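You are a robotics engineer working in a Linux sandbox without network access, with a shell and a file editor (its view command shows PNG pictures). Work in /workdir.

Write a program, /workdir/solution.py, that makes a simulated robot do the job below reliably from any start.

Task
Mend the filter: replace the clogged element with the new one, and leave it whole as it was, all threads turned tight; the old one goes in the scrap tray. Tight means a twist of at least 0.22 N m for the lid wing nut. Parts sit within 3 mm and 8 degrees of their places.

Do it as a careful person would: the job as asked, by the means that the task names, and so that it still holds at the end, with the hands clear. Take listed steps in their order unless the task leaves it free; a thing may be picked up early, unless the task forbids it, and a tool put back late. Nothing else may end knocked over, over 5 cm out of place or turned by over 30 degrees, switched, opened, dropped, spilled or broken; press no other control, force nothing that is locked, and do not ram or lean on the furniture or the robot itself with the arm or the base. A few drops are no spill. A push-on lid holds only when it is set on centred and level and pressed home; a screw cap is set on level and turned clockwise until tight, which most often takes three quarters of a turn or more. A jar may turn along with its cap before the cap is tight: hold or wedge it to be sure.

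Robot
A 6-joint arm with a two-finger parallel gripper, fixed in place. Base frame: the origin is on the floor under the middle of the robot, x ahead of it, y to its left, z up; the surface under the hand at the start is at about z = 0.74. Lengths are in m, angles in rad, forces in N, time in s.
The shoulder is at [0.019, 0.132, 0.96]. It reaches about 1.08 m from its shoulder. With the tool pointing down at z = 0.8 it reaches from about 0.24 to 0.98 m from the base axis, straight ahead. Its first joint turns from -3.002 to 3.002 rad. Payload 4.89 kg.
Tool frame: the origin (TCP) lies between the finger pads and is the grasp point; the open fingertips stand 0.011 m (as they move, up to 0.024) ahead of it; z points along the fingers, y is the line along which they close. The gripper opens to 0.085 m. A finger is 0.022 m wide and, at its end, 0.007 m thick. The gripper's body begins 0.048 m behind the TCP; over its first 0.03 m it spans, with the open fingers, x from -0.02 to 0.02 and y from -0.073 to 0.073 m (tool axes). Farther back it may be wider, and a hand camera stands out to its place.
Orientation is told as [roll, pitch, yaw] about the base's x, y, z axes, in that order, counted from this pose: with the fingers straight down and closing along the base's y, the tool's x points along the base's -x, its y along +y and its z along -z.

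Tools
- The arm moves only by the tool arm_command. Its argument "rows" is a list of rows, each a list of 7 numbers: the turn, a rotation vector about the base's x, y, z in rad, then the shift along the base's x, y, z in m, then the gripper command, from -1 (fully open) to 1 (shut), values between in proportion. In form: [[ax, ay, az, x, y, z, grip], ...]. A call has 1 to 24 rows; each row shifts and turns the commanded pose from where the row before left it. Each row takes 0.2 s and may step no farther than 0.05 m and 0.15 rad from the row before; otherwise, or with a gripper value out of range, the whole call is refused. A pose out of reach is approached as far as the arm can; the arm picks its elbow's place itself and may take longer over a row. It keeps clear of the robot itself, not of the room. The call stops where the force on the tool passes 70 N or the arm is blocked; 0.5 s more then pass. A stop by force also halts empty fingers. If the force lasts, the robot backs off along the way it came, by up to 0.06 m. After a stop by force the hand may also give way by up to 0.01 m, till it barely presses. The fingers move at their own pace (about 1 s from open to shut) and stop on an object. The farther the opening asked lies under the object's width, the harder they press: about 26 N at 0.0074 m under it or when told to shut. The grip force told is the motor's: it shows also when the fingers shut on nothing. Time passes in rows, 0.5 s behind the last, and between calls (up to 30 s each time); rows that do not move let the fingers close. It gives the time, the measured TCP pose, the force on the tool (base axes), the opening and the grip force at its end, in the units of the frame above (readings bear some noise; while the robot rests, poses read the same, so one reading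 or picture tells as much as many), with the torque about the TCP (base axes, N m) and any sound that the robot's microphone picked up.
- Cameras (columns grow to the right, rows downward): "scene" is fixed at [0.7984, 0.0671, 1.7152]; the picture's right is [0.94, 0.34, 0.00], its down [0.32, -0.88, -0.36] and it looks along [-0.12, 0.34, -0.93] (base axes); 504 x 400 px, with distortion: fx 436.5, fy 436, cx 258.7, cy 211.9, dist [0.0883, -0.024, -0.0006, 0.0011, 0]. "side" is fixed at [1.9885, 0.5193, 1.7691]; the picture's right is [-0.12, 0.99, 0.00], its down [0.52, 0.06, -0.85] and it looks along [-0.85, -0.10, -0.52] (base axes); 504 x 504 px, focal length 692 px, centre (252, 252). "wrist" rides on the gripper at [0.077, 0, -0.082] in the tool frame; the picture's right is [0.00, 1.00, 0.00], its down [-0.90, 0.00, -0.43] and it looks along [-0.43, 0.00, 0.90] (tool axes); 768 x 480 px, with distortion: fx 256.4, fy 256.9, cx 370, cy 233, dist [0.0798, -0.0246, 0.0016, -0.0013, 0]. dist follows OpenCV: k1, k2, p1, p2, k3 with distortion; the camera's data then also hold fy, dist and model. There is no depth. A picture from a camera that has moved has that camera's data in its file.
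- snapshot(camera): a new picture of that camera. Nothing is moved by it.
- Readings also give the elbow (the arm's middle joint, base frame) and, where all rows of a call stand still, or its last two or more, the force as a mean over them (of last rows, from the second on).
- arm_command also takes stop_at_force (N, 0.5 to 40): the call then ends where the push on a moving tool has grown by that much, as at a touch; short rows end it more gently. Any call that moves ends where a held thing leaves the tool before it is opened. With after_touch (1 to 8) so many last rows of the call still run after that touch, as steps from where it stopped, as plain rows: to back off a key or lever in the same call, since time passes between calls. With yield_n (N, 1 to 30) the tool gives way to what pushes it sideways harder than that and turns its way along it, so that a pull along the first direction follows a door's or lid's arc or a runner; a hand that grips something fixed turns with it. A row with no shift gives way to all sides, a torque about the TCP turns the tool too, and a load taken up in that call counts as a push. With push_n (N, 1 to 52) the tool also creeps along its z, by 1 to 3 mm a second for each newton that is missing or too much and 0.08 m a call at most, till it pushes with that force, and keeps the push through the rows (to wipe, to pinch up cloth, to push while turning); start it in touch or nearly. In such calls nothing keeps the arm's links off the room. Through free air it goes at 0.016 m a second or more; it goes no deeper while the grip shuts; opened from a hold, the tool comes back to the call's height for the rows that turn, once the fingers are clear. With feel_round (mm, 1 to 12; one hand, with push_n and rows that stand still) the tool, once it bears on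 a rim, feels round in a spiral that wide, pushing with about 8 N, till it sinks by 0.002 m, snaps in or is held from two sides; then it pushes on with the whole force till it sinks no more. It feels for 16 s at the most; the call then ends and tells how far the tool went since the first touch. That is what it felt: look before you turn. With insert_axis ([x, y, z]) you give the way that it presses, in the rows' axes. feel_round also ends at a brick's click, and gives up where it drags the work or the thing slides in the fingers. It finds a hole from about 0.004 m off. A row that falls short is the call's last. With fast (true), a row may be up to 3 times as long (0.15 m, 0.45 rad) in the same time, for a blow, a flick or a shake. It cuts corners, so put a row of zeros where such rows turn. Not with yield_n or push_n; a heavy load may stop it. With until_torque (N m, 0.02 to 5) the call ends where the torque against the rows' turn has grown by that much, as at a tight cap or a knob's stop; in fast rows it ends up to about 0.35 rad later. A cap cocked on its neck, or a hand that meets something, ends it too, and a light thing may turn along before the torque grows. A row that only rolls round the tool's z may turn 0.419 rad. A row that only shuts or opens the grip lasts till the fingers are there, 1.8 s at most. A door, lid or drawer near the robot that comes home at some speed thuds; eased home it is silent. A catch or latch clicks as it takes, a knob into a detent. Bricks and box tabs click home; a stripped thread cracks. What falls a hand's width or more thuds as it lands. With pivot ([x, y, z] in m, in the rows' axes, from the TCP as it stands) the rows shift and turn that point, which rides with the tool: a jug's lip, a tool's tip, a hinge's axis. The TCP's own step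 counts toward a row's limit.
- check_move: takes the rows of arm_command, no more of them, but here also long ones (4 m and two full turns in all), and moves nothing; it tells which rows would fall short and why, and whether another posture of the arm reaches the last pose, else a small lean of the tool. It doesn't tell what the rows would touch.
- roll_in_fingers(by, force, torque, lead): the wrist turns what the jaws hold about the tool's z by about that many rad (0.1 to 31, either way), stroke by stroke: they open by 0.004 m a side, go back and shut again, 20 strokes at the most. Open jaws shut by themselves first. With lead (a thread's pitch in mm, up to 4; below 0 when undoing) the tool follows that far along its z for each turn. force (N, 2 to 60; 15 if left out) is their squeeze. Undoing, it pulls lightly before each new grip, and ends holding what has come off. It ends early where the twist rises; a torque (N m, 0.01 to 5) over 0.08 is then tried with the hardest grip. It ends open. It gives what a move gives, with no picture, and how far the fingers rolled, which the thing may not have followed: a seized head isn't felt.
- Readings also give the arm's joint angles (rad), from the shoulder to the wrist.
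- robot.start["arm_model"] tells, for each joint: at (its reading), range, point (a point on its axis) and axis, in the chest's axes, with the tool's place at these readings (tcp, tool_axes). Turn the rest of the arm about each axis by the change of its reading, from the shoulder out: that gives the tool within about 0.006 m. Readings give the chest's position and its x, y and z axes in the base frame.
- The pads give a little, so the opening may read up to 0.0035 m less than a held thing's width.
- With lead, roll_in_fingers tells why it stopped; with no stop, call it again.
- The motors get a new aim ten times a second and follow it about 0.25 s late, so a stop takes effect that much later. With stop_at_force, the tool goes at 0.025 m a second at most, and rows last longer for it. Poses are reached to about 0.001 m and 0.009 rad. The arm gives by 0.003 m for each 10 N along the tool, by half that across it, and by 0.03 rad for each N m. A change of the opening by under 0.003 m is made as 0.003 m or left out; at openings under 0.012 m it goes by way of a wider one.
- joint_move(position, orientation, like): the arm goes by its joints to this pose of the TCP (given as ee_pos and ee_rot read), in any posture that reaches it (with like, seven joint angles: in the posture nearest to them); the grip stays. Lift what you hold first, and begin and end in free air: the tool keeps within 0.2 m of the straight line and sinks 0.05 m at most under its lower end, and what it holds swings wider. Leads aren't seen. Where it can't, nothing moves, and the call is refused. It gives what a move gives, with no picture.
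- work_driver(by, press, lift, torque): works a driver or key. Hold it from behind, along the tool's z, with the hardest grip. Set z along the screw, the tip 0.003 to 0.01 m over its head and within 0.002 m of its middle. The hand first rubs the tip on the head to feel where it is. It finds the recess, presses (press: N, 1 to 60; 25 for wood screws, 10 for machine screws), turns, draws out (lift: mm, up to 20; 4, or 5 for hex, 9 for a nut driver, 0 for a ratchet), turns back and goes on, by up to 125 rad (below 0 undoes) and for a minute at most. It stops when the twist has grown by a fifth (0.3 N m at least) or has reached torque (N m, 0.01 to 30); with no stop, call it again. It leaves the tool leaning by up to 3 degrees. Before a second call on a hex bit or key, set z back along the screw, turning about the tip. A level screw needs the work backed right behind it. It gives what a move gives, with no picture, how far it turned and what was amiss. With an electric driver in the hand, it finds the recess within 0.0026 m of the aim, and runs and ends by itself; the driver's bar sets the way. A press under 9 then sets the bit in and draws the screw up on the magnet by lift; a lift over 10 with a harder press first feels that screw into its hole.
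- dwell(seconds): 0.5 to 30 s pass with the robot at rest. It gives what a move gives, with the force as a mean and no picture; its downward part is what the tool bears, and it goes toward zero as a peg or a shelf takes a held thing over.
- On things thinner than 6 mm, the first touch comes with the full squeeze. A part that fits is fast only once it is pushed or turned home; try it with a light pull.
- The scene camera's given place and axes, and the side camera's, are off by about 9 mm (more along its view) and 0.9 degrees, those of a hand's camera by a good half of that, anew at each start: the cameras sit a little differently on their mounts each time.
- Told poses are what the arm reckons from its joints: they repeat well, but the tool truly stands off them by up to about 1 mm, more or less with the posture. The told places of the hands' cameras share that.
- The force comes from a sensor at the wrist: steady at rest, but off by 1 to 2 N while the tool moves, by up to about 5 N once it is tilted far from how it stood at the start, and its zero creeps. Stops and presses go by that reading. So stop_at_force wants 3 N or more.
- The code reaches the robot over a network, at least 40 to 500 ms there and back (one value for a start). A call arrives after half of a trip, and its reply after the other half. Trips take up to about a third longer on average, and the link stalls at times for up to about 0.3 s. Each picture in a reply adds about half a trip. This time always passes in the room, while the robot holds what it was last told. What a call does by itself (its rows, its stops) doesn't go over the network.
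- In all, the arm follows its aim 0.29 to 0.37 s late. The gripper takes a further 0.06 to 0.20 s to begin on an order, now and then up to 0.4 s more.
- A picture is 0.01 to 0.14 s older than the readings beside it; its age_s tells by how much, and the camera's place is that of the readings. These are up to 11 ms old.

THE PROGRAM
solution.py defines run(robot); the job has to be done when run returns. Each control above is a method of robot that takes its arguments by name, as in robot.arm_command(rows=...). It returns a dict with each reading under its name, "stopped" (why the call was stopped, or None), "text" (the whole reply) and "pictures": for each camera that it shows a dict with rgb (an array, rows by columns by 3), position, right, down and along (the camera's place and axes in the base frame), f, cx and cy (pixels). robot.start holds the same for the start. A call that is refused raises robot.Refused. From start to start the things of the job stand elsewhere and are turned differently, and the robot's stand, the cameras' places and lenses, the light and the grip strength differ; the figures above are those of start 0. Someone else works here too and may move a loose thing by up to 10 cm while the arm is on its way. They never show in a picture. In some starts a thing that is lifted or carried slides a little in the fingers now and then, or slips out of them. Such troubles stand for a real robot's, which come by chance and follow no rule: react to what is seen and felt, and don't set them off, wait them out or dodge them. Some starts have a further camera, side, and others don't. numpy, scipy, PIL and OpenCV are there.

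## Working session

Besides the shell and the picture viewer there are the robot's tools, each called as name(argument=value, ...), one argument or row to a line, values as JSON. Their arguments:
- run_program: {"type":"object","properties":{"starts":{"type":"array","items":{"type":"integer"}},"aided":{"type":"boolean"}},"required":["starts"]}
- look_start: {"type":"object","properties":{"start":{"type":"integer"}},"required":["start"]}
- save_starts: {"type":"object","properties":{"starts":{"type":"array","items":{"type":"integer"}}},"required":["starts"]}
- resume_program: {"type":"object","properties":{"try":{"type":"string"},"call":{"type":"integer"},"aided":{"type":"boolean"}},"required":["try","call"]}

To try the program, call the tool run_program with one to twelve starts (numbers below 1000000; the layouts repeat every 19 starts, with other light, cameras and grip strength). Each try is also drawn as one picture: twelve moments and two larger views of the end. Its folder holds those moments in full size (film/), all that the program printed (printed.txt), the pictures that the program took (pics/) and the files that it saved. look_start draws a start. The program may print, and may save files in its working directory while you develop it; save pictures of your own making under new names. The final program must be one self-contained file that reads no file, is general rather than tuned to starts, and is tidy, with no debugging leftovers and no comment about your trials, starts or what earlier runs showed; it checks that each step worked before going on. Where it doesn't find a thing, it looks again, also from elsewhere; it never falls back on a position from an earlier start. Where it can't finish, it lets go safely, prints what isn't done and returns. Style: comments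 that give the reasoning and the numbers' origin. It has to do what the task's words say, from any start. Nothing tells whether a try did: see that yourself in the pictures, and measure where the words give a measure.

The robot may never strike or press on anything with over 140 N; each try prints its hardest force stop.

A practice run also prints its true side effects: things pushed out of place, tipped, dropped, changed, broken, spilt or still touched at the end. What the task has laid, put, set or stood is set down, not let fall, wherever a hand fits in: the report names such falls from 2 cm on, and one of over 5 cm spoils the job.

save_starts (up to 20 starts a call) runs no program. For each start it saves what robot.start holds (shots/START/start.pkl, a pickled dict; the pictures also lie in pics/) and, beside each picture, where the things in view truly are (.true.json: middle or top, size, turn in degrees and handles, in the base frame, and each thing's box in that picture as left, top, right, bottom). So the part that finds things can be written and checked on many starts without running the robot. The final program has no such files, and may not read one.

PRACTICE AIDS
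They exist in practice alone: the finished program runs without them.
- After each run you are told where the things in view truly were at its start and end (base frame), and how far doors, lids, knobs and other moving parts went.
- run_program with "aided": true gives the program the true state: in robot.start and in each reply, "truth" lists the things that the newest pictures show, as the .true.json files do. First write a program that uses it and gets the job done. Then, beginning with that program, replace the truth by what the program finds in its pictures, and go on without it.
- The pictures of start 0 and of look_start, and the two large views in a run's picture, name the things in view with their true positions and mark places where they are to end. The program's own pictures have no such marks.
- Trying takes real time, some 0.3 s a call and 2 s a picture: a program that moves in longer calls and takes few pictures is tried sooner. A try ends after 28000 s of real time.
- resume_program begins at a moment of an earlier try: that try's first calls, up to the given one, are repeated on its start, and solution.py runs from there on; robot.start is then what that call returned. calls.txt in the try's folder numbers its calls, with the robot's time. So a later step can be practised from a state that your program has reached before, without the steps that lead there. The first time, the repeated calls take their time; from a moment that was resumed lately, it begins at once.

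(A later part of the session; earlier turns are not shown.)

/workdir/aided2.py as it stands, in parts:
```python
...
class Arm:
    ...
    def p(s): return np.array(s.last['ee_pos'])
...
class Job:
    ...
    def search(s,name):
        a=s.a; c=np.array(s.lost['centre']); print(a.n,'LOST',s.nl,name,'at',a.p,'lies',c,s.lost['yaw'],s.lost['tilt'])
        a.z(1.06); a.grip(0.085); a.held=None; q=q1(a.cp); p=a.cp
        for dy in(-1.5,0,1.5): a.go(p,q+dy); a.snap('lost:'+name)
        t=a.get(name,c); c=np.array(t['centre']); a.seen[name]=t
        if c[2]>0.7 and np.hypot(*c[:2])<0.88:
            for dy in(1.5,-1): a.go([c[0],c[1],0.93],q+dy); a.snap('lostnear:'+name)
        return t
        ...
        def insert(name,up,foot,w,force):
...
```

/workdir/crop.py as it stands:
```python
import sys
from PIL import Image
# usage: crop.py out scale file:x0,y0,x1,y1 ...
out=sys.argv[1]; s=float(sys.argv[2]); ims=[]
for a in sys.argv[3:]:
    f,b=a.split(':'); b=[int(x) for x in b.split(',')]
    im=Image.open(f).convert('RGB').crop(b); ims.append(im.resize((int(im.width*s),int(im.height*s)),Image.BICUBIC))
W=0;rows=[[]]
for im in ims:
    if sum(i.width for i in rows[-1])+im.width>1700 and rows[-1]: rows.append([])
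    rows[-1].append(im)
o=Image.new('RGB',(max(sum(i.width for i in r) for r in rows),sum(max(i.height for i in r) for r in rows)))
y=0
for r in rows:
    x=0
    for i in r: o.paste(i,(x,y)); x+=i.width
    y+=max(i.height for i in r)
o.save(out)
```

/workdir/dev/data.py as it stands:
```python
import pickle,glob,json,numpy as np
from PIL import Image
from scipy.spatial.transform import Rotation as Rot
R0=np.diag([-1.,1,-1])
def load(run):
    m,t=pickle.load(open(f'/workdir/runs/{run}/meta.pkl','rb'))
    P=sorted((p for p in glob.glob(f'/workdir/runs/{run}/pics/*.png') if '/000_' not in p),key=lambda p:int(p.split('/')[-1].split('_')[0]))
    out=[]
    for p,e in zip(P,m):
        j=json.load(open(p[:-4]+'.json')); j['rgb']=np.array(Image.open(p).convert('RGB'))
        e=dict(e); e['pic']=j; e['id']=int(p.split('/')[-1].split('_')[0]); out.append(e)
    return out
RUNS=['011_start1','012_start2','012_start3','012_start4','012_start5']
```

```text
225 MOVED near:new element pump gasket [0.77, 0.786, 0.768] -> [0.832, 0.723, 0.768] 0.0 0
225 MOVED near:new element pump gasket [0.832, 0.723, 0.768] -> [0.77, 0.786, 0.768] 0.0 0
228 MOVED lifted:new element pump gasket [0.77, 0.786, 0.768] -> [0.832, 0.723, 0.768] 0.0 0
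228 MOVED lifted:new element pump gasket [0.832, 0.723, 0.768] -> [0.77, 0.786, 0.768] 0.0 0
261 MOVED seek:filter lid pump gasket [0.77, 0.786, 0.768] -> [0.832, 0.723, 0.768] 0.0 0
261 MOVED seek:filter lid pump gasket [0.832, 0.723, 0.768] -> [0.77, 0.786, 0.768] 0.0 0
264 MOVED near:filter lid filter lid [0.715, 0.391, 0.769] -> [0.738, 0.386, 0.769] 0.0 0
264 MOVED near:filter lid pump gasket [0.77, 0.786, 0.768] -> [0.832, 0.723, 0.768] 0.0 0
264 MOVED near:filter lid pump gasket [0.832, 0.723, 0.768] -> [0.77, 0.786, 0.768] 0.0 0
264 MOVED filter lid [0.715 0.391 0.769] [0.738 0.386 0.769] 45.0 0
267 MOVED near:filter lid filter lid [0.738, 0.386, 0.769] -> [0.78, 0.379, 0.769] -1.0 0
267 MOVED near:filter lid pump gasket [0.77, 0.786, 0.768] -> [0.832, 0.723, 0.768] 0.0 0
267 MOVED near:filter lid pump gasket [0.832, 0.723, 0.768] -> [0.77, 0.786, 0.768] 0.0 0
267 MOVED LATE filter lid [0.738 0.386 0.769] [0.78  0.379 0.769]
270 MOVED seek:filter lid pump gasket [0.77, 0.786, 0.768] -> [0.832, 0.723, 0.768] 0.0 0
270 MOVED seek:filter lid pump gasket [0.832, 0.723, 0.768] -> [0.77, 0.786, 0.768] 0.0 0
273 MOVED near:filter lid pump gasket [0.77, 0.786, 0.768] -> [0.832, 0.723, 0.768] 0.0 0
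273 MOVED near:filter lid pump gasket [0.832, 0.723, 0.768] -> [0.77, 0.786, 0.768] 0.0 0
276 MOVED near:filter lid pump gasket [0.77, 0.786, 0.768] -> [0.832, 0.723, 0.768] 0.0 0
276 MOVED near:filter lid pump gasket [0.832, 0.723, 0.768] -> [0.77, 0.786, 0.768] 0.0 0
279 MOVED lifted:filter lid pump gasket [0.77, 0.786, 0.768] -> [0.832, 0.723, 0.768] 0.0 0
279 MOVED lifted:filter lid pump gasket [0.832, 0.723, 0.768] -> [0.77, 0.786, 0.768] 0.0 0
366 tight 9 9 0.47 0.23
384 MOVED low:lid wing nut pump gasket [0.77, 0.786, 0.768] -> [0.832, 0.723, 0.768] 0.0 0
435 tight 8 3 0.41 0.2

start 8: the program ran to its end; ended at 345 s after 220 calls; force stops 0; side effects: none; picture: runs/013_start8/film.png
truly, at the start (base frame, m): new element middle [0.751, 0.396, 0.796], turned 137.0 degrees; filter lid middle [0.518, 0.362, 0.869], turned 45.0 degrees; lid wing nut middle [0.477, 0.321, 0.886], turned 45.0 degrees; lid wing nut middle [0.559, 0.403, 0.886], turned 45.0 degrees; scrap top [0.503, 0.15, 0.744], turned 45.0 degrees; scrap tray middle [0.503, 0.15, 0.757], turned 45.0 degrees; filter housing middle [0.515, 0.364, 0.815], turned 45.0 degrees
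truly, at the end (base frame, m): new element middle [0.751, 0.396, 0.796], turned 137.0 degrees; filter spring middle [0.617, 0.234, 0.746], turned 45.0 degrees; filter lid middle [0.588, 0.545, 0.769], turned 45.0 degrees; lid wing nut middle [0.364, 0.292, 0.75], turned -146.0 degrees; lid wing nut middle [0.673, 0.293, 0.75], turned -141.0 degrees; clogged element middle [0.517, 0.363, 0.808], turned 45.0 degrees; scrap top [0.503, 0.15, 0.744], turned 45.0 degrees; filter housing middle [0.516, 0.364, 0.815], turned 45.0 degrees; return filter leaflet middle [0.343, 0.548, 0.873], turned 42.0 degrees; scrap tray middle [0.503, 0.15, 0.757], turned 45.0 degrees
170 MOVED over:filter lid pump gasket [0.832, 0.723, 0.768] -> [0.77, 0.786, 0.768] 0.0 0
170 MOVED over:filter lid pump gasket [0.77, 0.786, 0.768] -> [0.832, 0.723, 0.768] 0.0 0
172 MOVED low:filter lid pump gasket [0.832, 0.723, 0.768] -> [0.77, 0.786, 0.768] 0.0 0
172 MOVED low:filter lid pump gasket [0.77, 0.786, 0.768] -> [0.832, 0.723, 0.768] 0.0 0
175 MOVED released:filter lid pump gasket [0.832, 0.723, 0.768] -> [0.77, 0.786, 0.768] 0.0 0
175 MOVED released:filter lid pump gasket [0.77, 0.786, 0.768] -> [0.832, 0.723, 0.768] 0.0 0
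177 MOVED parked:filter lid pump gasket [0.832, 0.723, 0.768] -> [0.77, 0.786, 0.768] 0.0 0
177 MOVED parked:filter lid pump gasket [0.77, 0.786, 0.768] -> [0.832, 0.723, 0.768] 0.0 0
207 NOTE ['stopped in row 6: the held thing left the tool; the commande']
208 LOST 5 clogged element at [0.5179 0.3621 0.965 ] lies [0.517 0.363 0.808] 45.0 0

start 9: the program ran to its end; ended at 626 s after 429 calls; force stops 1, the hardest at 105 N; side effects: none; picture: runs/013_start9/film.png
truly, at the start (base frame, m): new element middle [0.606, 0.436, 0.796], turned -157.0 degrees; filter lid middle [0.482, 0.327, 0.869], turned 45.0 degrees; lid wing nut middle [0.441, 0.286, 0.886], turned 45.0 degrees; lid wing nut middle [0.523, 0.368, 0.886], turned 45.0 degrees; scrap top [0.468, 0.115, 0.744], turned 45.0 degrees; return filter leaflet middle [0.296, 0.524, 0.873], turned 28.0 degrees; filter housing middle [0.48, 0.329, 0.815], turned 45.0 degrees
truly, at the end (base frame, m): new element middle [0.482, 0.329, 0.808], turned -2.0 degrees; filter lid middle [0.481, 0.328, 0.869], turned 45.0 degrees; lid wing nut middle [0.441, 0.287, 0.886], turned -148.0 degrees; lid wing nut middle [0.522, 0.369, 0.886], turned -148.0 degrees; clogged element middle [0.468, 0.115, 0.8], turned 46.0 degrees; scrap top [0.468, 0.115, 0.744], turned 45.0 degrees; filter housing middle [0.479, 0.33, 0.815], turned 45.0 degrees; return filter leaflet middle [0.296, 0.524, 0.873], turned 28.0 degrees; scrap tray middle [0.468, 0.115, 0.757], turned 45.0 degrees
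: 1, the hardest at 105 N']
379 NOTE ['stops so far: 1, the hardest at 105 N']
380 NOTE ['stops so far: 1, the hardest at 105 N']
381 NOTE ['stops so far: 1, the hardest at 105 N']
382 NOTE ['stops so far: 1, the hardest at 105 N']
383 NOTE ['stops so far: 1, the hardest at 105 N']
384 NOTE ['stops so far: 1, the hardest at 105 N']
385 NOTE ['stops so far: 1, the hardest at 105 N']
386 NOTE ['stops so far: 1, the hardest at 105 N']
387 NOTE ['stops so far: 1, the hardest at 105 N']
388 NOTE ['stops so far: 1, the hardest at 105 N']
389 NOTE ['stops so far: 1, the hardest at 105 N']
390 NOTE ['stops so far: 1, the hardest at 105 N']
391 NOTE ['stops so far: 1, the hardest at 105 N']
392 NOTE ['stops so far: 1, the hardest at 105 N']
394 NOTE ['stops so far: 1, the hardest at 105 N']
395 NOTE ['stops so far: 1, the hardest at 105 N']
396 NOTE ['stops so far: 1, the hardest at 105 N']
397 NOTE ['stops so far: 1, the hardest at 105 N']
398 NOTE ['stops so far: 1, the hardest at 105 N']
399 NOTE ['stops so far: 1, the hardest at 105 N']
400 NOTE ['stops so far: 1, the hardest at 105 N']
401 NOTE ['stops so far: 1, the hardest at 105 N']
402 NOTE ['stops so far: 1, the hardest at 105 N']
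403 NOTE ['stops so far: 1, the hardest at 105 N']
404 NOTE ['stops so far: 1, the hardest at 105 N']
405 NOTE ['stops so far: 1, the hardest at 105 N']
406 NOTE ['stops so far: 1, the hardest at 105 N']
407 NOTE ['stops so far: 1, the hardest at 105 N']
408 NOTE ['stops so far: 1, the hardest at 105 N']
409 NOTE ['stops so far: 1, the hardest at 105 N']
410 NOTE ['stops so far: 1, the hardest at 105 N']
411 NOTE ['stops so far: 1, the hardest at 105 N']
412 NOTE ['stops so far: 1, the hardest at 105 N']
413 NOTE ['stops so far: 1, the hardest at 105 N']
414 NOTE ['stops so far: 1, the hardest at 105 N']
415 NOTE ['stops so far: 1, the hardest at 105 N']
416 NOTE ['stops so far: 1, the hardest at 105 N']
417 NOTE ['stops so far: 1, the hardest at 105 N']
418 NOTE ['stops so far: 1, the hardest at 105 N']
419 NOTE ['stops so far: 1, the hardest at 105 N']
420 NOTE ['stops so far: 1, the hardest at 105 N']
421 NOTE ['stops so far: 1, the hardest at 105 N']
422 NOTE ['stops so far: 1, the hardest at 105 N']
423 NOTE ['stops so far: 1, the hardest at 105 N']
424 NOTE ['stops so far: 1, the hardest at 105 N']
424 tight 9 8 0.43 0.22
426 NOTE ['stops so far: 1, the hardest at 105 N']
427 NOTE ['stops so far: 1, the hardest at 105 N']
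428 NOTE ['stops so far: 1, the hardest at 105 N']

start 13: the program ran to its end; ended at 661 s after 433 calls; force stops 0; side effects: none; picture: runs/013_start13/film.png
truly, at the start (base frame, m): new element middle [0.548, 0.224, 0.796], turned -72.0 degrees; filter lid middle [0.624, 0.327, 0.869], turned 45.0 degrees; lid wing nut middle [0.583, 0.286, 0.886], turned 45.0 degrees; lid wing nut middle [0.665, 0.368, 0.886], turned 45.0 degrees; scrap top [0.61, 0.115, 0.744], turned 45.0 degrees; scrap tray middle [0.61, 0.115, 0.757], turned 45.0 degrees
truly, at the end (base frame, m): new element middle [0.625, 0.327, 0.808], turned -84.0 degrees; filter lid middle [0.624, 0.327, 0.869], turned 45.0 degrees; lid wing nut middle [0.582, 0.286, 0.886], turned -156.0 degrees; lid wing nut middle [0.665, 0.367, 0.886], turned -153.0 degrees; clogged element middle [0.61, 0.115, 0.8], turned 45.0 degrees; scrap top [0.61, 0.115, 0.744], turned 45.0 degrees; filter housing middle [0.622, 0.329, 0.815], turned 45.0 degrees; scrap tray middle [0.61, 0.115, 0.757], turned 45.0 degrees; return filter leaflet middle [0.419, 0.517, 0.873], turned 26.0 degrees
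170 MOVED over:filter lid pump gasket [0.938, 0.688, 0.768] -> [0.876, 0.75, 0.768] 0.0 0
170 MOVED over:filter lid pump gasket [0.876, 0.75, 0.768] -> [0.938, 0.688, 0.768] 0.0 0
172 MOVED low:filter lid pump gasket [0.938, 0.688, 0.768] -> [0.876, 0.75, 0.768] 0.0 0
172 MOVED low:filter lid pump gasket [0.876, 0.75, 0.768] -> [0.938, 0.688, 0.768] 0.0 0
175 MOVED released:filter lid pump gasket [0.938, 0.688, 0.768] -> [0.876, 0.75, 0.768] 0.0 0
175 MOVED released:filter lid pump gasket [0.876, 0.75, 0.768] -> [0.938, 0.688, 0.768] 0.0 0
177 MOVED parked:filter lid pump gasket [0.938, 0.688, 0.768] -> [0.876, 0.75, 0.768] 0.0 0
177 MOVED parked:filter lid pump gasket [0.876, 0.75, 0.768] -> [0.938, 0.688, 0.768] 0.0 0
261 MOVED seek:filter lid pump gasket [0.938, 0.688, 0.768] -> [0.876, 0.75, 0.768] 0.0 0
261 MOVED seek:filter lid pump gasket [0.876, 0.75, 0.768] -> [0.938, 0.688, 0.768] 0.0 0
264 MOVED near:filter lid pump gasket [0.938, 0.688, 0.768] -> [0.876, 0.75, 0.768] 0.0 0
264 MOVED near:filter lid pump gasket [0.876, 0.75, 0.768] -> [0.938, 0.688, 0.768] 0.0 0
267 MOVED near:filter lid pump gasket [0.938, 0.688, 0.768] -> [0.876, 0.75, 0.768] 0.0 0
267 MOVED near:filter lid pump gasket [0.876, 0.75, 0.768] -> [0.938, 0.688, 0.768] 0.0 0
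270 MOVED lifted:filter lid pump gasket [0.938, 0.688, 0.768] -> [0.876, 0.75, 0.768] 0.0 0
270 MOVED lifted:filter lid pump gasket [0.876, 0.75, 0.768] -> [0.938, 0.688, 0.768] 0.0 0
358 tight 9 10 0.51 0.27
428 tight 8 4 0.52 0.26

start 14: the program ran to its end; ended at 630 s after 433 calls; force stops 1, the hardest at 70 N; side effects: none; picture: runs/013_start14/film.png
truly, at the start (base frame, m): new element middle [0.676, 0.496, 0.796], turned 170.0 degrees; filter lid middle [0.588, 0.362, 0.869], turned 45.0 degrees; lid wing nut middle [0.547, 0.321, 0.886], turned 45.0 degrees; lid wing nut middle [0.629, 0.403, 0.886], turned 45.0 degrees; scrap top [0.574, 0.15, 0.744], turned 45.0 degrees; return filter leaflet middle [0.416, 0.513, 0.873], turned 52.0 degrees; filter housing middle [0.586, 0.364, 0.815], turned 45.0 degrees; scrap tray middle [0.574, 0.15, 0.757], turned 45.0 degrees
truly, at the end (base frame, m): new element middle [0.587, 0.361, 0.808], turned -60.0 degrees; filter lid middle [0.588, 0.362, 0.869], turned 45.0 degrees; lid wing nut middle [0.547, 0.321, 0.886], turned -151.0 degrees; lid wing nut middle [0.629, 0.403, 0.886], turned 31.0 degrees; clogged element middle [0.574, 0.151, 0.8], turned 45.0 degrees; scrap top [0.574, 0.15, 0.744], turned 45.0 degrees; filter housing middle [0.586, 0.364, 0.815], turned 45.0 degrees; return filter leaflet middle [0.406, 0.524, 0.873], turned 51.0 degrees; scrap tray middle [0.574, 0.15, 0.757], turned 45.0 degrees
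.903, 0.723, 0.768] 0.0 0
381 NOTE ['stops so far: 1, the hardest at 70 N']
382 NOTE ['stops so far: 1, the hardest at 70 N']
383 NOTE ['stops so far: 1, the hardest at 70 N']
384 NOTE ['stops so far: 1, the hardest at 70 N']
385 NOTE ['stops so far: 1, the hardest at 70 N']
387 NOTE ['stops so far: 1, the hardest at 70 N']
388 NOTE ['stops so far: 1, the hardest at 70 N']
389 NOTE ['stops so far: 1, the hardest at 70 N']
390 NOTE ['stops so far: 1, the hardest at 70 N']
391 NOTE ['stops so far: 1, the hardest at 70 N']
392 NOTE ['stops so far: 1, the hardest at 70 N']
393 NOTE ['stops so far: 1, the hardest at 70 N']
394 NOTE ['stops so far: 1, the hardest at 70 N']
395 NOTE ['stops so far: 1, the hardest at 70 N']
396 NOTE ['stops so far: 1, the hardest at 70 N']
397 NOTE ['stops so far: 1, the hardest at 70 N']
398 NOTE ['stops so far: 1, the hardest at 70 N']
399 NOTE ['stops so far: 1, the hardest at 70 N']
400 NOTE ['stops so far: 1, the hardest at 70 N']
401 NOTE ['stops so far: 1, the hardest at 70 N']
402 NOTE ['stops so far: 1, the hardest at 70 N']
403 NOTE ['stops so far: 1, the hardest at 70 N']
404 NOTE ['stops so far: 1, the hardest at 70 N']
405 NOTE ['stops so far: 1, the hardest at 70 N']
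406 NOTE ['stops so far: 1, the hardest at 70 N']
408 NOTE ['stops so far: 1, the hardest at 70 N']
409 NOTE ['stops so far: 1, the hardest at 70 N']
410 NOTE ['stops so far: 1, the hardest at 70 N']
411 NOTE ['stops so far: 1, the hardest at 70 N']
412 NOTE ['stops so far: 1, the hardest at 70 N']
413 NOTE ['stops so far: 1, the hardest at 70 N']
414 NOTE ['stops so far: 1, the hardest at 70 N']
415 NOTE ['stops so far: 1, the hardest at 70 N']
416 NOTE ['stops so far: 1, the hardest at 70 N']
417 NOTE ['stops so far: 1, the hardest at 70 N']
418 NOTE ['stops so far: 1, the hardest at 70 N']
419 NOTE ['stops so far: 1, the hardest at 70 N']
420 NOTE ['stops so far: 1, the hardest at 70 N']
421 NOTE ['stops so far: 1, the hardest at 70 N']
422 NOTE ['stops so far: 1, the hardest at 70 N']
423 NOTE ['stops so far: 1, the hardest at 70 N']
424 NOTE ['stops so far: 1, the hardest at 70 N']
425 NOTE ['stops so far: 1, the hardest at 70 N']
426 NOTE ['stops so far: 1, the hardest at 70 N']
427 NOTE ['stops so far: 1, the hardest at 70 N']
428 NOTE ['stops so far: 1, the hardest at 70 N']
428 tight 8 3 0.43 0.23
430 NOTE ['stops so far: 1, the hardest at 70 N']
431 NOTE ['stops so far: 1, the hardest at 70 N']
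432 NOTE ['stops so far: 1, the hardest at 70 N']

start 15: the program ran to its end; ended at 627 s after 424 calls; force stops 0; side effects: none; picture: runs/013_start15/film.png
truly, at the start (base frame, m): new element middle [0.672, 0.448, 0.796], turned 65.0 degrees; filter lid middle [0.588, 0.291, 0.869], turned 45.0 degrees; lid wing nut middle [0.547, 0.25, 0.886], turned 45.0 degrees; lid wing nut middle [0.629, 0.332, 0.886], turned 45.0 degrees; scrap top [0.574, 0.079, 0.744], turned 45.0 degrees; scrap tray middle [0.574, 0.079, 0.757], turned 45.0 degrees; filter housing middle [0.586, 0.294, 0.815], turned 45.0 degrees
truly, at the end (base frame, m): new element middle [0.589, 0.292, 0.808], turned 175.0 degrees; filter lid middle [0.588, 0.293, 0.869], turned 45.0 degrees; lid wing nut middle [0.547, 0.251, 0.886], turned -152.0 degrees; lid wing nut middle [0.629, 0.333, 0.886], turned -150.0 degrees; clogged element middle [0.574, 0.079, 0.8], turned 45.0 degrees; scrap top [0.574, 0.079, 0.744], turned 45.0 degrees; filter housing middle [0.586, 0.294, 0.815], turned 45.0 degrees; return filter leaflet middle [0.431, 0.479, 0.873], turned 46.0 degrees; scrap tray middle [0.574, 0.079, 0.757], turned 45.0 degrees
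170 MOVED over:filter lid pump gasket [0.903, 0.653, 0.768] -> [0.841, 0.715, 0.768] 0.0 0
172 MOVED low:filter lid pump gasket [0.841, 0.715, 0.768] -> [0.903, 0.653, 0.768] 0.0 0
172 MOVED low:filter lid pump gasket [0.903, 0.653, 0.768] -> [0.841, 0.715, 0.768] 0.0 0
175 MOVED released:filter lid pump gasket [0.841, 0.715, 0.768] -> [0.903, 0.653, 0.768] 0.0 0
175 MOVED released:filter lid pump gasket [0.903, 0.653, 0.768] -> [0.841, 0.715, 0.768] 0.0 0
177 MOVED parked:filter lid pump gasket [0.841, 0.715, 0.768] -> [0.903, 0.653, 0.768] 0.0 0
177 MOVED parked:filter lid pump gasket [0.903, 0.653, 0.768] -> [0.841, 0.715, 0.768] 0.0 0
219 MOVED seek:new element pump gasket [0.841, 0.715, 0.768] -> [0.903, 0.653, 0.768] 0.0 0
219 MOVED seek:new element pump gasket [0.903, 0.653, 0.768] -> [0.841, 0.715, 0.768] 0.0 0
222 MOVED near:new element pump gasket [0.841, 0.715, 0.768] -> [0.903, 0.653, 0.768] 0.0 0
222 MOVED near:new element pump gasket [0.903, 0.653, 0.768] -> [0.841, 0.715, 0.768] 0.0 0
225 MOVED near:new element pump gasket [0.841, 0.715, 0.768] -> [0.903, 0.653, 0.768] 0.0 0
225 MOVED near:new element pump gasket [0.903, 0.653, 0.768] -> [0.841, 0.715, 0.768] 0.0 0
228 MOVED lifted:new element pump gasket [0.841, 0.715, 0.768] -> [0.903, 0.653, 0.768] 0.0 0
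228 MOVED lifted:new element pump gasket [0.903, 0.653, 0.768] -> [0.841, 0.715, 0.768] 0.0 0
262 MOVED seek:filter lid pump gasket [0.841, 0.715, 0.768] -> [0.903, 0.653, 0.768] 0.0 0
262 MOVED seek:filter lid pump gasket [0.903, 0.653, 0.768] -> [0.841, 0.715, 0.768] 0.0 0
265 MOVED near:filter lid pump gasket [0.841, 0.715, 0.768] -> [0.903, 0.653, 0.768] 0.0 0
265 MOVED near:filter lid pump gasket [0.903, 0.653, 0.768] -> [0.841, 0.715, 0.768] 0.0 0
268 MOVED near:filter lid pump gasket [0.841, 0.715, 0.768] -> [0.903, 0.653, 0.768] 0.0 0
268 MOVED near:filter lid pump gasket [0.903, 0.653, 0.768] -> [0.841, 0.715, 0.768] 0.0 0
271 MOVED lifted:filter lid pump gasket [0.841, 0.715, 0.768] -> [0.903, 0.653, 0.768] 0.0 0
271 MOVED lifted:filter lid pump gasket [0.903, 0.653, 0.768] -> [0.841, 0.715, 0.768] 0.0 0
349 tight 8 4 0.43 0.19
367 MOVED low:lid wing nut pump gasket [0.841, 0.715, 0.768] -> [0.903, 0.653, 0.768] 0.0 0
419 tight 8 4 0.43 0.23

start 16: the program ran to its end; ended at 400 s after 263 calls; force stops 0; side effects: none; picture: runs/013_start16/film.png
truly, at the start (base frame, m): new element middle [0.746, 0.23, 0.796], turned -158.0 degrees; filter lid middle [0.624, 0.256, 0.869], turned 45.0 degrees; lid wing nut middle [0.583, 0.215, 0.886], turned 45.0 degrees; lid wing nut middle [0.665, 0.297, 0.886], turned 45.0 degrees; scrap top [0.61, 0.044, 0.744], turned 45.0 degrees; filter housing middle [0.622, 0.258, 0.815], turned 45.0 degrees; return filter leaflet middle [0.469, 0.454, 0.873], turned 61.0 degrees; scrap tray middle [0.61, 0.044, 0.757], turned 45.0 degrees
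truly, at the end (base frame, m): new element middle [0.624, 0.256, 0.808], turned 101.0 degrees; filter spring middle [0.708, 0.305, 0.746], turned -55.0 degrees; filter lid middle [0.751, 0.13, 0.769], turned -135.0 degrees; lid wing nut middle [0.696, 0.413, 0.75], turned 22.0 degrees; lid wing nut middle [0.469, 0.186, 0.75], turned -158.0 degrees; clogged element middle [0.61, 0.044, 0.8], turned 45.0 degrees; scrap top [0.61, 0.044, 0.744], turned 45.0 degrees; filter housing middle [0.622, 0.258, 0.815], turned 45.0 degrees; return filter leaflet middle [0.469, 0.454, 0.873], turned 61.0 degrees; scrap tray middle [0.61, 0.044, 0.757], turned 45.0 degrees; pump gasket middle [0.938, 0.617, 0.768], turned 45.0 degrees; pump gasket middle [0.876, 0.679, 0.768], turned 45.0 degrees
D released:lid wing nut pump gasket [0.876, 0.679, 0.768] -> [0.938, 0.617, 0.768] 0.0 0
87 MOVED released:lid wing nut pump gasket [0.938, 0.617, 0.768] -> [0.876, 0.679, 0.768] 0.0 0
89 MOVED parked:lid wing nut pump gasket [0.876, 0.679, 0.768] -> [0.938, 0.617, 0.768] 0.0 0
89 MOVED parked:lid wing nut pump gasket [0.938, 0.617, 0.768] -> [0.876, 0.679, 0.768] 0.0 0
95 MOVED at nut pump gasket [0.876, 0.679, 0.768] -> [0.938, 0.617, 0.768] 0.0 0
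190 MOVED over:filter spring pump gasket [0.938, 0.617, 0.768] -> [0.876, 0.679, 0.768] 0.0 0
192 MOVED low:filter spring pump gasket [0.876, 0.679, 0.768] -> [0.938, 0.617, 0.768] 0.0 0
192 MOVED low:filter spring pump gasket [0.938, 0.617, 0.768] -> [0.876, 0.679, 0.768] 0.0 0
195 MOVED released:filter spring pump gasket [0.876, 0.679, 0.768] -> [0.938, 0.617, 0.768] 0.0 0
195 MOVED released:filter spring pump gasket [0.938, 0.617, 0.768] -> [0.876, 0.679, 0.768] 0.0 0
197 MOVED parked:filter spring pump gasket [0.876, 0.679, 0.768] -> [0.938, 0.617, 0.768] 0.0 0
197 MOVED parked:filter spring pump gasket [0.938, 0.617, 0.768] -> [0.876, 0.679, 0.768] 0.0 0
225 MOVED near:new element pump gasket [0.876, 0.679, 0.768] -> [0.938, 0.617, 0.768] 0.0 0
240 MOVED seek:filter spring pump gasket [0.938, 0.617, 0.768] -> [0.876, 0.679, 0.768] 0.0 0
243 MOVED near:filter spring pump gasket [0.876, 0.679, 0.768] -> [0.938, 0.617, 0.768] 0.0 0
243 MOVED near:filter spring pump gasket [0.938, 0.617, 0.768] -> [0.876, 0.679, 0.768] 0.0 0
246 MOVED near:filter spring pump gasket [0.876, 0.679, 0.768] -> [0.938, 0.617, 0.768] 0.0 0
246 MOVED near:filter spring pump gasket [0.938, 0.617, 0.768] -> [0.876, 0.679, 0.768] 0.0 0
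249 MOVED lifted:filter spring pump gasket [0.876, 0.679, 0.768] -> [0.938, 0.617, 0.768] 0.0 0
249 MOVED lifted:filter spring pump gasket [0.938, 0.617, 0.768] -> [0.876, 0.679, 0.768] 0.0 0
250 NOTE ['heard: thud', 'stopped in row 10: the held thing left the tool; the command']
251 MOVED over:filter spring pump gasket [0.876, 0.679, 0.768] -> [0.938, 0.617, 0.768] 0.0 0
251 SLID 7 over  spring [  0.   0. -19.] [   1.   14. -204.] 0
251 LOST 7 filter spring at [0.6964 0.2969 0.9496] lies [0.708 0.305 0.746] -55.0 0
261 MOVED lostnear:filter spring pump gasket [0.938, 0.617, 0.768] -> [0.876, 0.679, 0.768] 0.0 0
263 MOVED lostnear:filter spring pump gasket [0.876, 0.679, 0.768] -> [0.938, 0.617, 0.768] 0.0 0
263 MOVED lostnear:filter spring pump gasket [0.938, 0.617, 0.768] -> [0.876, 0.679, 0.768] 0.0 0

start 17: the program ran to its end; ended at 651 s after 439 calls; force stops 0; side effects: none; picture: runs/013_start17/film.png
truly, at the start (base frame, m): new element middle [0.527, 0.408, 0.796], turned -26.0 degrees; filter lid middle [0.624, 0.327, 0.869], turned 45.0 degrees; lid wing nut middle [0.583, 0.286, 0.886], turned 45.0 degrees; lid wing nut middle [0.665, 0.368, 0.886], turned 45.0 degrees; scrap top [0.61, 0.115, 0.744], turned 45.0 degrees; return filter leaflet middle [0.38, 0.507, 0.873], turned 41.0 degrees
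truly, at the end (base frame, m): new element middle [0.623, 0.327, 0.808], turned 36.0 degrees; filter lid middle [0.623, 0.327, 0.869], turned 45.0 degrees; lid wing nut middle [0.583, 0.286, 0.886], turned 19.0 degrees; lid wing nut middle [0.665, 0.368, 0.886], turned 32.0 degrees; clogged element middle [0.61, 0.114, 0.8], turned 45.0 degrees; scrap top [0.61, 0.115, 0.744], turned 45.0 degrees; filter housing middle [0.621, 0.329, 0.815], turned 45.0 degrees; scrap tray middle [0.61, 0.115, 0.757], turned 45.0 degrees; return filter leaflet middle [0.38, 0.507, 0.873], turned 41.0 degrees
170 MOVED over:filter lid pump gasket [0.938, 0.688, 0.768] -> [0.876, 0.75, 0.768] 0.0 0
170 MOVED over:filter lid pump gasket [0.876, 0.75, 0.768] -> [0.938, 0.688, 0.768] 0.0 0
172 MOVED low:filter lid pump gasket [0.938, 0.688, 0.768] -> [0.876, 0.75, 0.768] 0.0 0
172 MOVED low:filter lid pump gasket [0.876, 0.75, 0.768] -> [0.938, 0.688, 0.768] 0.0 0
175 MOVED released:filter lid pump gasket [0.938, 0.688, 0.768] -> [0.876, 0.75, 0.768] 0.0 0
175 MOVED released:filter lid pump gasket [0.876, 0.75, 0.768] -> [0.938, 0.688, 0.768] 0.0 0
177 MOVED parked:filter lid pump gasket [0.938, 0.688, 0.768] -> [0.876, 0.75, 0.768] 0.0 0
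177 MOVED parked:filter lid pump gasket [0.876, 0.75, 0.768] -> [0.938, 0.688, 0.768] 0.0 0
243 MOVED near:filter spring filter spring [0.764, 0.27, 0.746] -> [0.793, 0.205, 0.746] 2.0 0
243 MOVED filter spring [0.764 0.27  0.746] [0.793 0.205 0.746] 47.0 0
261 MOVED seek:filter lid pump gasket [0.938, 0.688, 0.768] -> [0.876, 0.75, 0.768] 0.0 0
261 MOVED seek:filter lid pump gasket [0.876, 0.75, 0.768] -> [0.938, 0.688, 0.768] 0.0 0
264 MOVED near:filter lid pump gasket [0.938, 0.688, 0.768] -> [0.876, 0.75, 0.768] 0.0 0
264 MOVED near:filter lid pump gasket [0.876, 0.75, 0.768] -> [0.938, 0.688, 0.768] 0.0 0
267 MOVED near:filter lid pump gasket [0.938, 0.688, 0.768] -> [0.876, 0.75, 0.768] 0.0 0
267 MOVED near:filter lid pump gasket [0.876, 0.75, 0.768] -> [0.938, 0.688, 0.768] 0.0 0
270 MOVED lifted:filter lid pump gasket [0.938, 0.688, 0.768] -> [0.876, 0.75, 0.768] 0.0 0
270 MOVED lifted:filter lid pump gasket [0.876, 0.75, 0.768] -> [0.938, 0.688, 0.768] 0.0 0
365 tight 8 17 0.48 0.26
434 tight 8 3 0.42 0.24

start 18: the program ran to its end; ended at 737 s after 443 calls; force stops 0; side effects: none; picture: runs/013_start18/film.png
truly, at the start (base frame, m): new element middle [0.791, 0.33, 0.796], turned -136.0 degrees; filter lid middle [0.624, 0.256, 0.869], turned 45.0 degrees; lid wing nut middle [0.583, 0.215, 0.886], turned 45.0 degrees; lid wing nut middle [0.665, 0.297, 0.886], turned 45.0 degrees; scrap top [0.61, 0.044, 0.744], turned 45.0 degrees; filter housing middle [0.622, 0.258, 0.815], turned 45.0 degrees; return filter leaflet middle [0.465, 0.479, 0.873], turned 63.0 degrees; scrap tray middle [0.61, 0.044, 0.757], turned 45.0 degrees
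truly, at the end (base frame, m): new element middle [0.625, 0.256, 0.808], turned -173.0 degrees; filter lid middle [0.624, 0.256, 0.869], turned 46.0 degrees; lid wing nut middle [0.583, 0.215, 0.886], turned -151.0 degrees; lid wing nut middle [0.664, 0.298, 0.886], turned 29.0 degrees; clogged element middle [0.61, 0.044, 0.8], turned 45.0 degrees; scrap top [0.61, 0.044, 0.744], turned 45.0 degrees; filter housing middle [0.622, 0.258, 0.815], turned 46.0 degrees; scrap tray middle [0.61, 0.044, 0.757], turned 45.0 degrees; return filter leaflet middle [0.465, 0.479, 0.873], turned 63.0 degrees
170 MOVED over:filter lid pump gasket [0.938, 0.617, 0.768] -> [0.876, 0.679, 0.768] 0.0 0
172 MOVED low:filter lid pump gasket [0.876, 0.679, 0.768] -> [0.938, 0.617, 0.768] 0.0 0
172 MOVED low:filter lid pump gasket [0.938, 0.617, 0.768] -> [0.876, 0.679, 0.768] 0.0 0
175 MOVED released:filter lid pump gasket [0.876, 0.679, 0.768] -> [0.938, 0.617, 0.768] 0.0 0
175 MOVED released:filter lid pump gasket [0.938, 0.617, 0.768] -> [0.876, 0.679, 0.768] 0.0 0
177 MOVED parked:filter lid pump gasket [0.876, 0.679, 0.768] -> [0.938, 0.617, 0.768] 0.0 0
177 MOVED parked:filter lid pump gasket [0.938, 0.617, 0.768] -> [0.876, 0.679, 0.768] 0.0 0
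219 MOVED seek:new element pump gasket [0.876, 0.679, 0.768] -> [0.938, 0.617, 0.768] 0.0 0
219 MOVED seek:new element pump gasket [0.938, 0.617, 0.768] -> [0.876, 0.679, 0.768] 0.0 0
222 MOVED near:new element pump gasket [0.876, 0.679, 0.768] -> [0.938, 0.617, 0.768] 0.0 0
222 MOVED near:new element pump gasket [0.938, 0.617, 0.768] -> [0.876, 0.679, 0.768] 0.0 0
225 MOVED near:new element pump gasket [0.876, 0.679, 0.768] -> [0.938, 0.617, 0.768] 0.0 0
225 MOVED near:new element pump gasket [0.938, 0.617, 0.768] -> [0.876, 0.679, 0.768] 0.0 0
228 MOVED lifted:new element pump gasket [0.876, 0.679, 0.768] -> [0.938, 0.617, 0.768] 0.0 0
228 MOVED lifted:new element pump gasket [0.938, 0.617, 0.768] -> [0.876, 0.679, 0.768] 0.0 0
261 MOVED seek:filter lid pump gasket [0.876, 0.679, 0.768] -> [0.938, 0.617, 0.768] 0.0 0
261 MOVED seek:filter lid pump gasket [0.938, 0.617, 0.768] -> [0.876, 0.679, 0.768] 0.0 0
264 MOVED near:filter lid pump gasket [0.876, 0.679, 0.768] -> [0.938, 0.617, 0.768] 0.0 0
264 MOVED near:filter lid pump gasket [0.938, 0.617, 0.768] -> [0.876, 0.679, 0.768] 0.0 0
267 MOVED near:filter lid pump gasket [0.876, 0.679, 0.768] -> [0.938, 0.617, 0.768] 0.0 0
267 MOVED near:filter lid pump gasket [0.938, 0.617, 0.768] -> [0.876, 0.679, 0.768] 0.0 0
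270 MOVED lifted:filter lid pump gasket [0.876, 0.679, 0.768] -> [0.938, 0.617, 0.768] 0.0 0
270 MOVED lifted:filter lid pump gasket [0.938, 0.617, 0.768] -> [0.876, 0.679, 0.768] 0.0 0
358 tight 7 15 0.44 0.24
366 MOVED lid wing nut [0.779 0.187 0.75 ] [0.851 0.181 0.75 ] -134.0 0
369 MOVED near:lid wing nut pump gasket [0.876, 0.679, 0.768] -> [0.938, 0.617, 0.768] 0.0 0
438 tight 9 9 0.47 0.23
```

```bash
cd /workdir; for s in 1 4 6 7 8 9 13 14 15 16 17 18; do echo "== $s: $(grep -v -e gasket -e 'NOTE ..stops so far: 1, the hardest at [0-9]* N.]$' -e tight runs/013_start$s/printed.txt | head -4 | cut -c1-170)"; done; python3 - <<'E'
import pickle
for r,in(('013_start6',),('013_start9',),('013_start14',)):
    m,t=pickle.load(open(f'/workdir/runs/{r}/meta.pkl','rb'))
    for k,(n,tag,d,tr) in enumerate(t):
        if d['stopped'] and ('70' in d['stopped'] or 'block' in d['stopped']):
            print(r,n,t[k-1][2]['ee_pos'],t[k-1][2]['ee_rot'][2],d['ee_pos'],d['ee_rot'][2],d['contact_force'],d['stopped'][:150],[e['tag'] for e in m if e['n']<n][-1])
E
```

```text
== 1: 251 SLID 7 over  spring [  1.  -0. -18.] [  1.  -0. -16.] 0
269 NOTE ['heard: thud', 'stopped in row 8: the held thing left the tool; the commande']
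270 LOST 8 filter lid at [0.6651 0.4542 0.9568] lies [0.664 0.447 0.769] -139.0 0
== 4: 10 NOTE ['out of reach, approached as far as the arm can: row 15 (row ']
115 off after 14
119 SLID 1 over ing nut [ -1.   1. -58.] [ 99. -62. -57.] 0
119 LOST 1 lid wing nut at [0.5383 0.3269 0.9485] lies [0.652 0.353 0.891] 44.0 0
== 6: 152 MOVED low:lid wing nut return filter leaflet [0.509, 0.489, 0.873] -> [0.503, 0.493, 0.873] 0.0 0
155 MOVED released:lid wing nut return filter leaflet [0.503, 0.493, 0.873] -> [0.492, 0.5, 0.873] 1.0 0
172 MOVED low:filter lid return filter leaflet [0.492, 0.5, 0.873] -> [0.477, 0.518, 0.873] -4.0 0
175 MOVED released:filter lid return filter leaflet [0.477, 0.518, 0.873] -> [0.475, 0.522, 0.873] 0.0 0
== 7: 264 MOVED near:filter lid filter lid [0.715, 0.391, 0.769] -> [0.738, 0.386, 0.769] 0.0 0
264 MOVED filter lid [0.715 0.391 0.769] [0.738 0.386 0.769] 45.0 0
267 MOVED near:filter lid filter lid [0.738, 0.386, 0.769] -> [0.78, 0.379, 0.769] -1.0 0
267 MOVED LATE filter lid [0.738 0.386 0.769] [0.78  0.379 0.769]
== 8: 207 NOTE ['stopped in row 6: the held thing left the tool; the commande']
208 LOST 5 clogged element at [0.5179 0.3621 0.965 ] lies [0.517 0.363 0.808] 45.0 0
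== 9: 139 off after 8
245 SLID 7 over  spring [ -2.  -1. -19.] [  0.   1. -19.] 0
== 13: 
== 14: 152 SLID 2 low ing nut [ -1.  -0. -13.] [ -0.  -5. -32.] 0
152 LOST 2 lid wing nut at [0.7434 0.2928 0.7818] lies [0.747 0.289 0.75 ] -103.0 0
179 MOVED low:filter lid return filter leaflet [0.416, 0.513, 0.873] -> [0.41, 0.518, 0.873] -1.0 0
182 MOVED released:filter lid return filter leaflet [0.41, 0.518, 0.873] -> [0.406, 0.524, 0.873] 0.0 0
== 15: 
== 16: 250 NOTE ['heard: thud', 'stopped in row 10: the held thing left the tool; the command']
251 SLID 7 over  spring [  0.   0. -19.] [   1.   14. -204.] 0
251 LOST 7 filter spring at [0.6964 0.2969 0.9496] lies [0.708 0.305 0.746] -55.0 0
== 17: 243 MOVED near:filter spring filter spring [0.764, 0.27, 0.746] -> [0.793, 0.205, 0.746] 2.0 0
243 MOVED filter spring [0.764 0.27  0.746] [0.793 0.205 0.746] 47.0 0
== 18: 366 MOVED lid wing nut [0.779 0.187 0.75 ] [0.851 0.181 0.75 ] -134.0 0
013_start6 85 [0.4311, 0.2196, 0.7744] 0.787 [0.4314, 0.2196, 0.7643] 0.787 [0.0, 0.2, -0.6] stopped in row 1: the force on the tool passed its limit at 70 N (the readings are from after the stop); the commanded pose is now the measured one low:lid wing nut
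013_start14 151 [0.743, 0.2927, 0.9495] 0.78 [0.7434, 0.2928, 0.7818] 0.78 [-0.4, 0.1, -0.2] stopped in row 6: the force on the tool passed its limit at 70 N (the readings are from after the stop); the commanded pose is now the measured one over:lid wing nut
```

```bash
cd /workdir; python3 - <<'E'
import pickle
for r,a,b in(('013_start6',82,88),('013_start14',148,153),('013_start9',0,0)):
    m,t=pickle.load(open(f'/workdir/runs/{r}/meta.pkl','rb'))
    if not a:
        import re
        a=int(re.search(r'(\d+) NOTE .*stops so far',open(f'runs/{r}/printed.txt').read()).group(1))-3; b=a+6
    print(r)
    for n,tag,d,tr in t:
        if a<=n<=b: print(' ',n,tag,d['time'],d['ee_pos'],d['ee_rot'][2],d['contact_force'],d['width'],(d['stopped'] or '')[:70])
    for e in m:
        if a<=e['n']<=b: print('   pic',e['n'],e['tag'],[(x['centre'],x['yaw'],x['tilt']) for x in e['truth'] if x['name']=='lid wing nut'])
E
grep -m2 'stops so far' runs/013_start9/printed.txt; sed -n 1,3p runs/013_start9/calls.txt
```

```text
013_start6
  83 go 138.9 [0.4311, 0.2196, 0.7744] 0.787 [0.2, 0.3, -0.1] 0.0156 
  85 go 140.6 [0.4314, 0.2196, 0.7643] 0.787 [0.0, 0.2, -0.6] 0.0156 stopped in row 1: the force on the tool passed its limit at 70 N (the 
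  86 grip 142.0 [0.4314, 0.2196, 0.7643] 0.787 [-0.2, 0.4, -0.5] 0.036 
  88 go 143.5 [0.4313, 0.2197, 0.83] 0.787 [-0.3, 0.7, -0.8] 0.036 
   pic 82 over:lid wing nut [([0.431, 0.219, 0.937], -157.0, 0), ([0.629, 0.332, 0.886], 45.0, 0)]
   pic 84 low:lid wing nut [([0.431, 0.22, 0.762], -157.0, 0), ([0.629, 0.332, 0.886], 45.0, 0)]
   pic 87 released:lid wing nut [([0.431, 0.22, 0.75], -157.0, 0), ([0.629, 0.332, 0.886], 45.0, 0)]
013_start14
  149 go 236.5 [0.743, 0.2927, 0.9495] 0.78 [-0.2, 0.7, -1.0] 0.0157 
  151 go 238.8 [0.7434, 0.2928, 0.7818] 0.78 [-0.4, 0.1, -0.2] 0.0067 stopped in row 6: the force on the tool passed its limit at 70 N (the 
  153 go 241.3 [0.743, 0.293, 1.0613] 0.78 [0.2, -0.6, -0.8] 0.0 
   pic 148 lifted:lid wing nut [([0.432, 0.291, 0.75], -158.0, 0), ([0.629, 0.403, 0.937], -158.0, 0)]
   pic 150 over:lid wing nut [([0.432, 0.291, 0.75], -158.0, 0), ([0.742, 0.292, 0.937], -158.0, 0)]
   pic 152 low:lid wing nut [([0.432, 0.291, 0.75], -158.0, 0), ([0.747, 0.289, 0.75], -103.0, 0)]
013_start9
  83 go 135.3 [0.327, 0.2569, 0.7751] 0.782 [-0.1, 0.0, -0.1] 0.0168 
  85 go 136.9 [0.3269, 0.2568, 0.7641] 0.782 [0.2, -0.4, 0.7] 0.0168 stopped in row 1: the force on the tool passed its limit at 105 N (the
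  86 grip 138.3 [0.3272, 0.2569, 0.7637] 0.782 [-0.4, -0.4, -0.1] 0.0369 
  88 go 139.6 [0.3268, 0.2569, 0.8299] 0.782 [-0.3, -0.1, 0.1] 0.0369 
   pic 82 over:lid wing nut [([0.327, 0.257, 0.937], -139.0, 0), ([0.523, 0.368, 0.886], 45.0, 0)]
   pic 84 low:lid wing nut [([0.327, 0.257, 0.763], -139.0, 0), ([0.523, 0.368, 0.886], 45.0, 0)]
   pic 87 released:lid wing nut [([0.327, 0.257, 0.75], -140.0, 0), ([0.523, 0.368, 0.886], 45.0, 0)]
85 NOTE ['stops so far: 1, the hardest at 105 N']
86 NOTE ['stops so far: 1, the hardest at 105 N']
1 1.6 s arm_command
2 3.4 s arm_command
3 3.5 s snapshot
```

```bash
cd /workdir; cat >> dev/data.py <<'E'
RUNS+=['013_start%d'%i for i in (1,4,6,7,8,9,13,14,15,16,17,18)]
def pick(run,tag,k=0):
    m,t=pickle.load(open(f'/workdir/runs/{run}/meta.pkl','rb'))
    P=sorted((p for p in glob.glob(f'/workdir/runs/{run}/pics/*.png') if '/000_' not in p),key=lambda p:int(p.split('/')[-1].split('_')[0]))
    return [p for p,e in zip(P,m) if e['tag']==tag][k]
E
python3 - <<'E'
import sys,os; sys.path.insert(0,'dev')
from data import *
r='013_start15'
L=[(pick(r,'survey',7),'250,90,490,330'),(pick(r,'survey',8),'250,120,490,360'),(pick(r,'at nut',0),'250,110,490,350'),(pick(r,'parked:clogged element'),'500,60,740,300'),(pick(r,'near:new element',0),'130,60,370,300'),(pick(r,'near:filter lid',0),'250,130,490,370')]
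os.system('python3 crop.py c.png 2.3 '+' '.join(f'{p}:{b}' for p,b in L))
E
```

```text
(no output)
```

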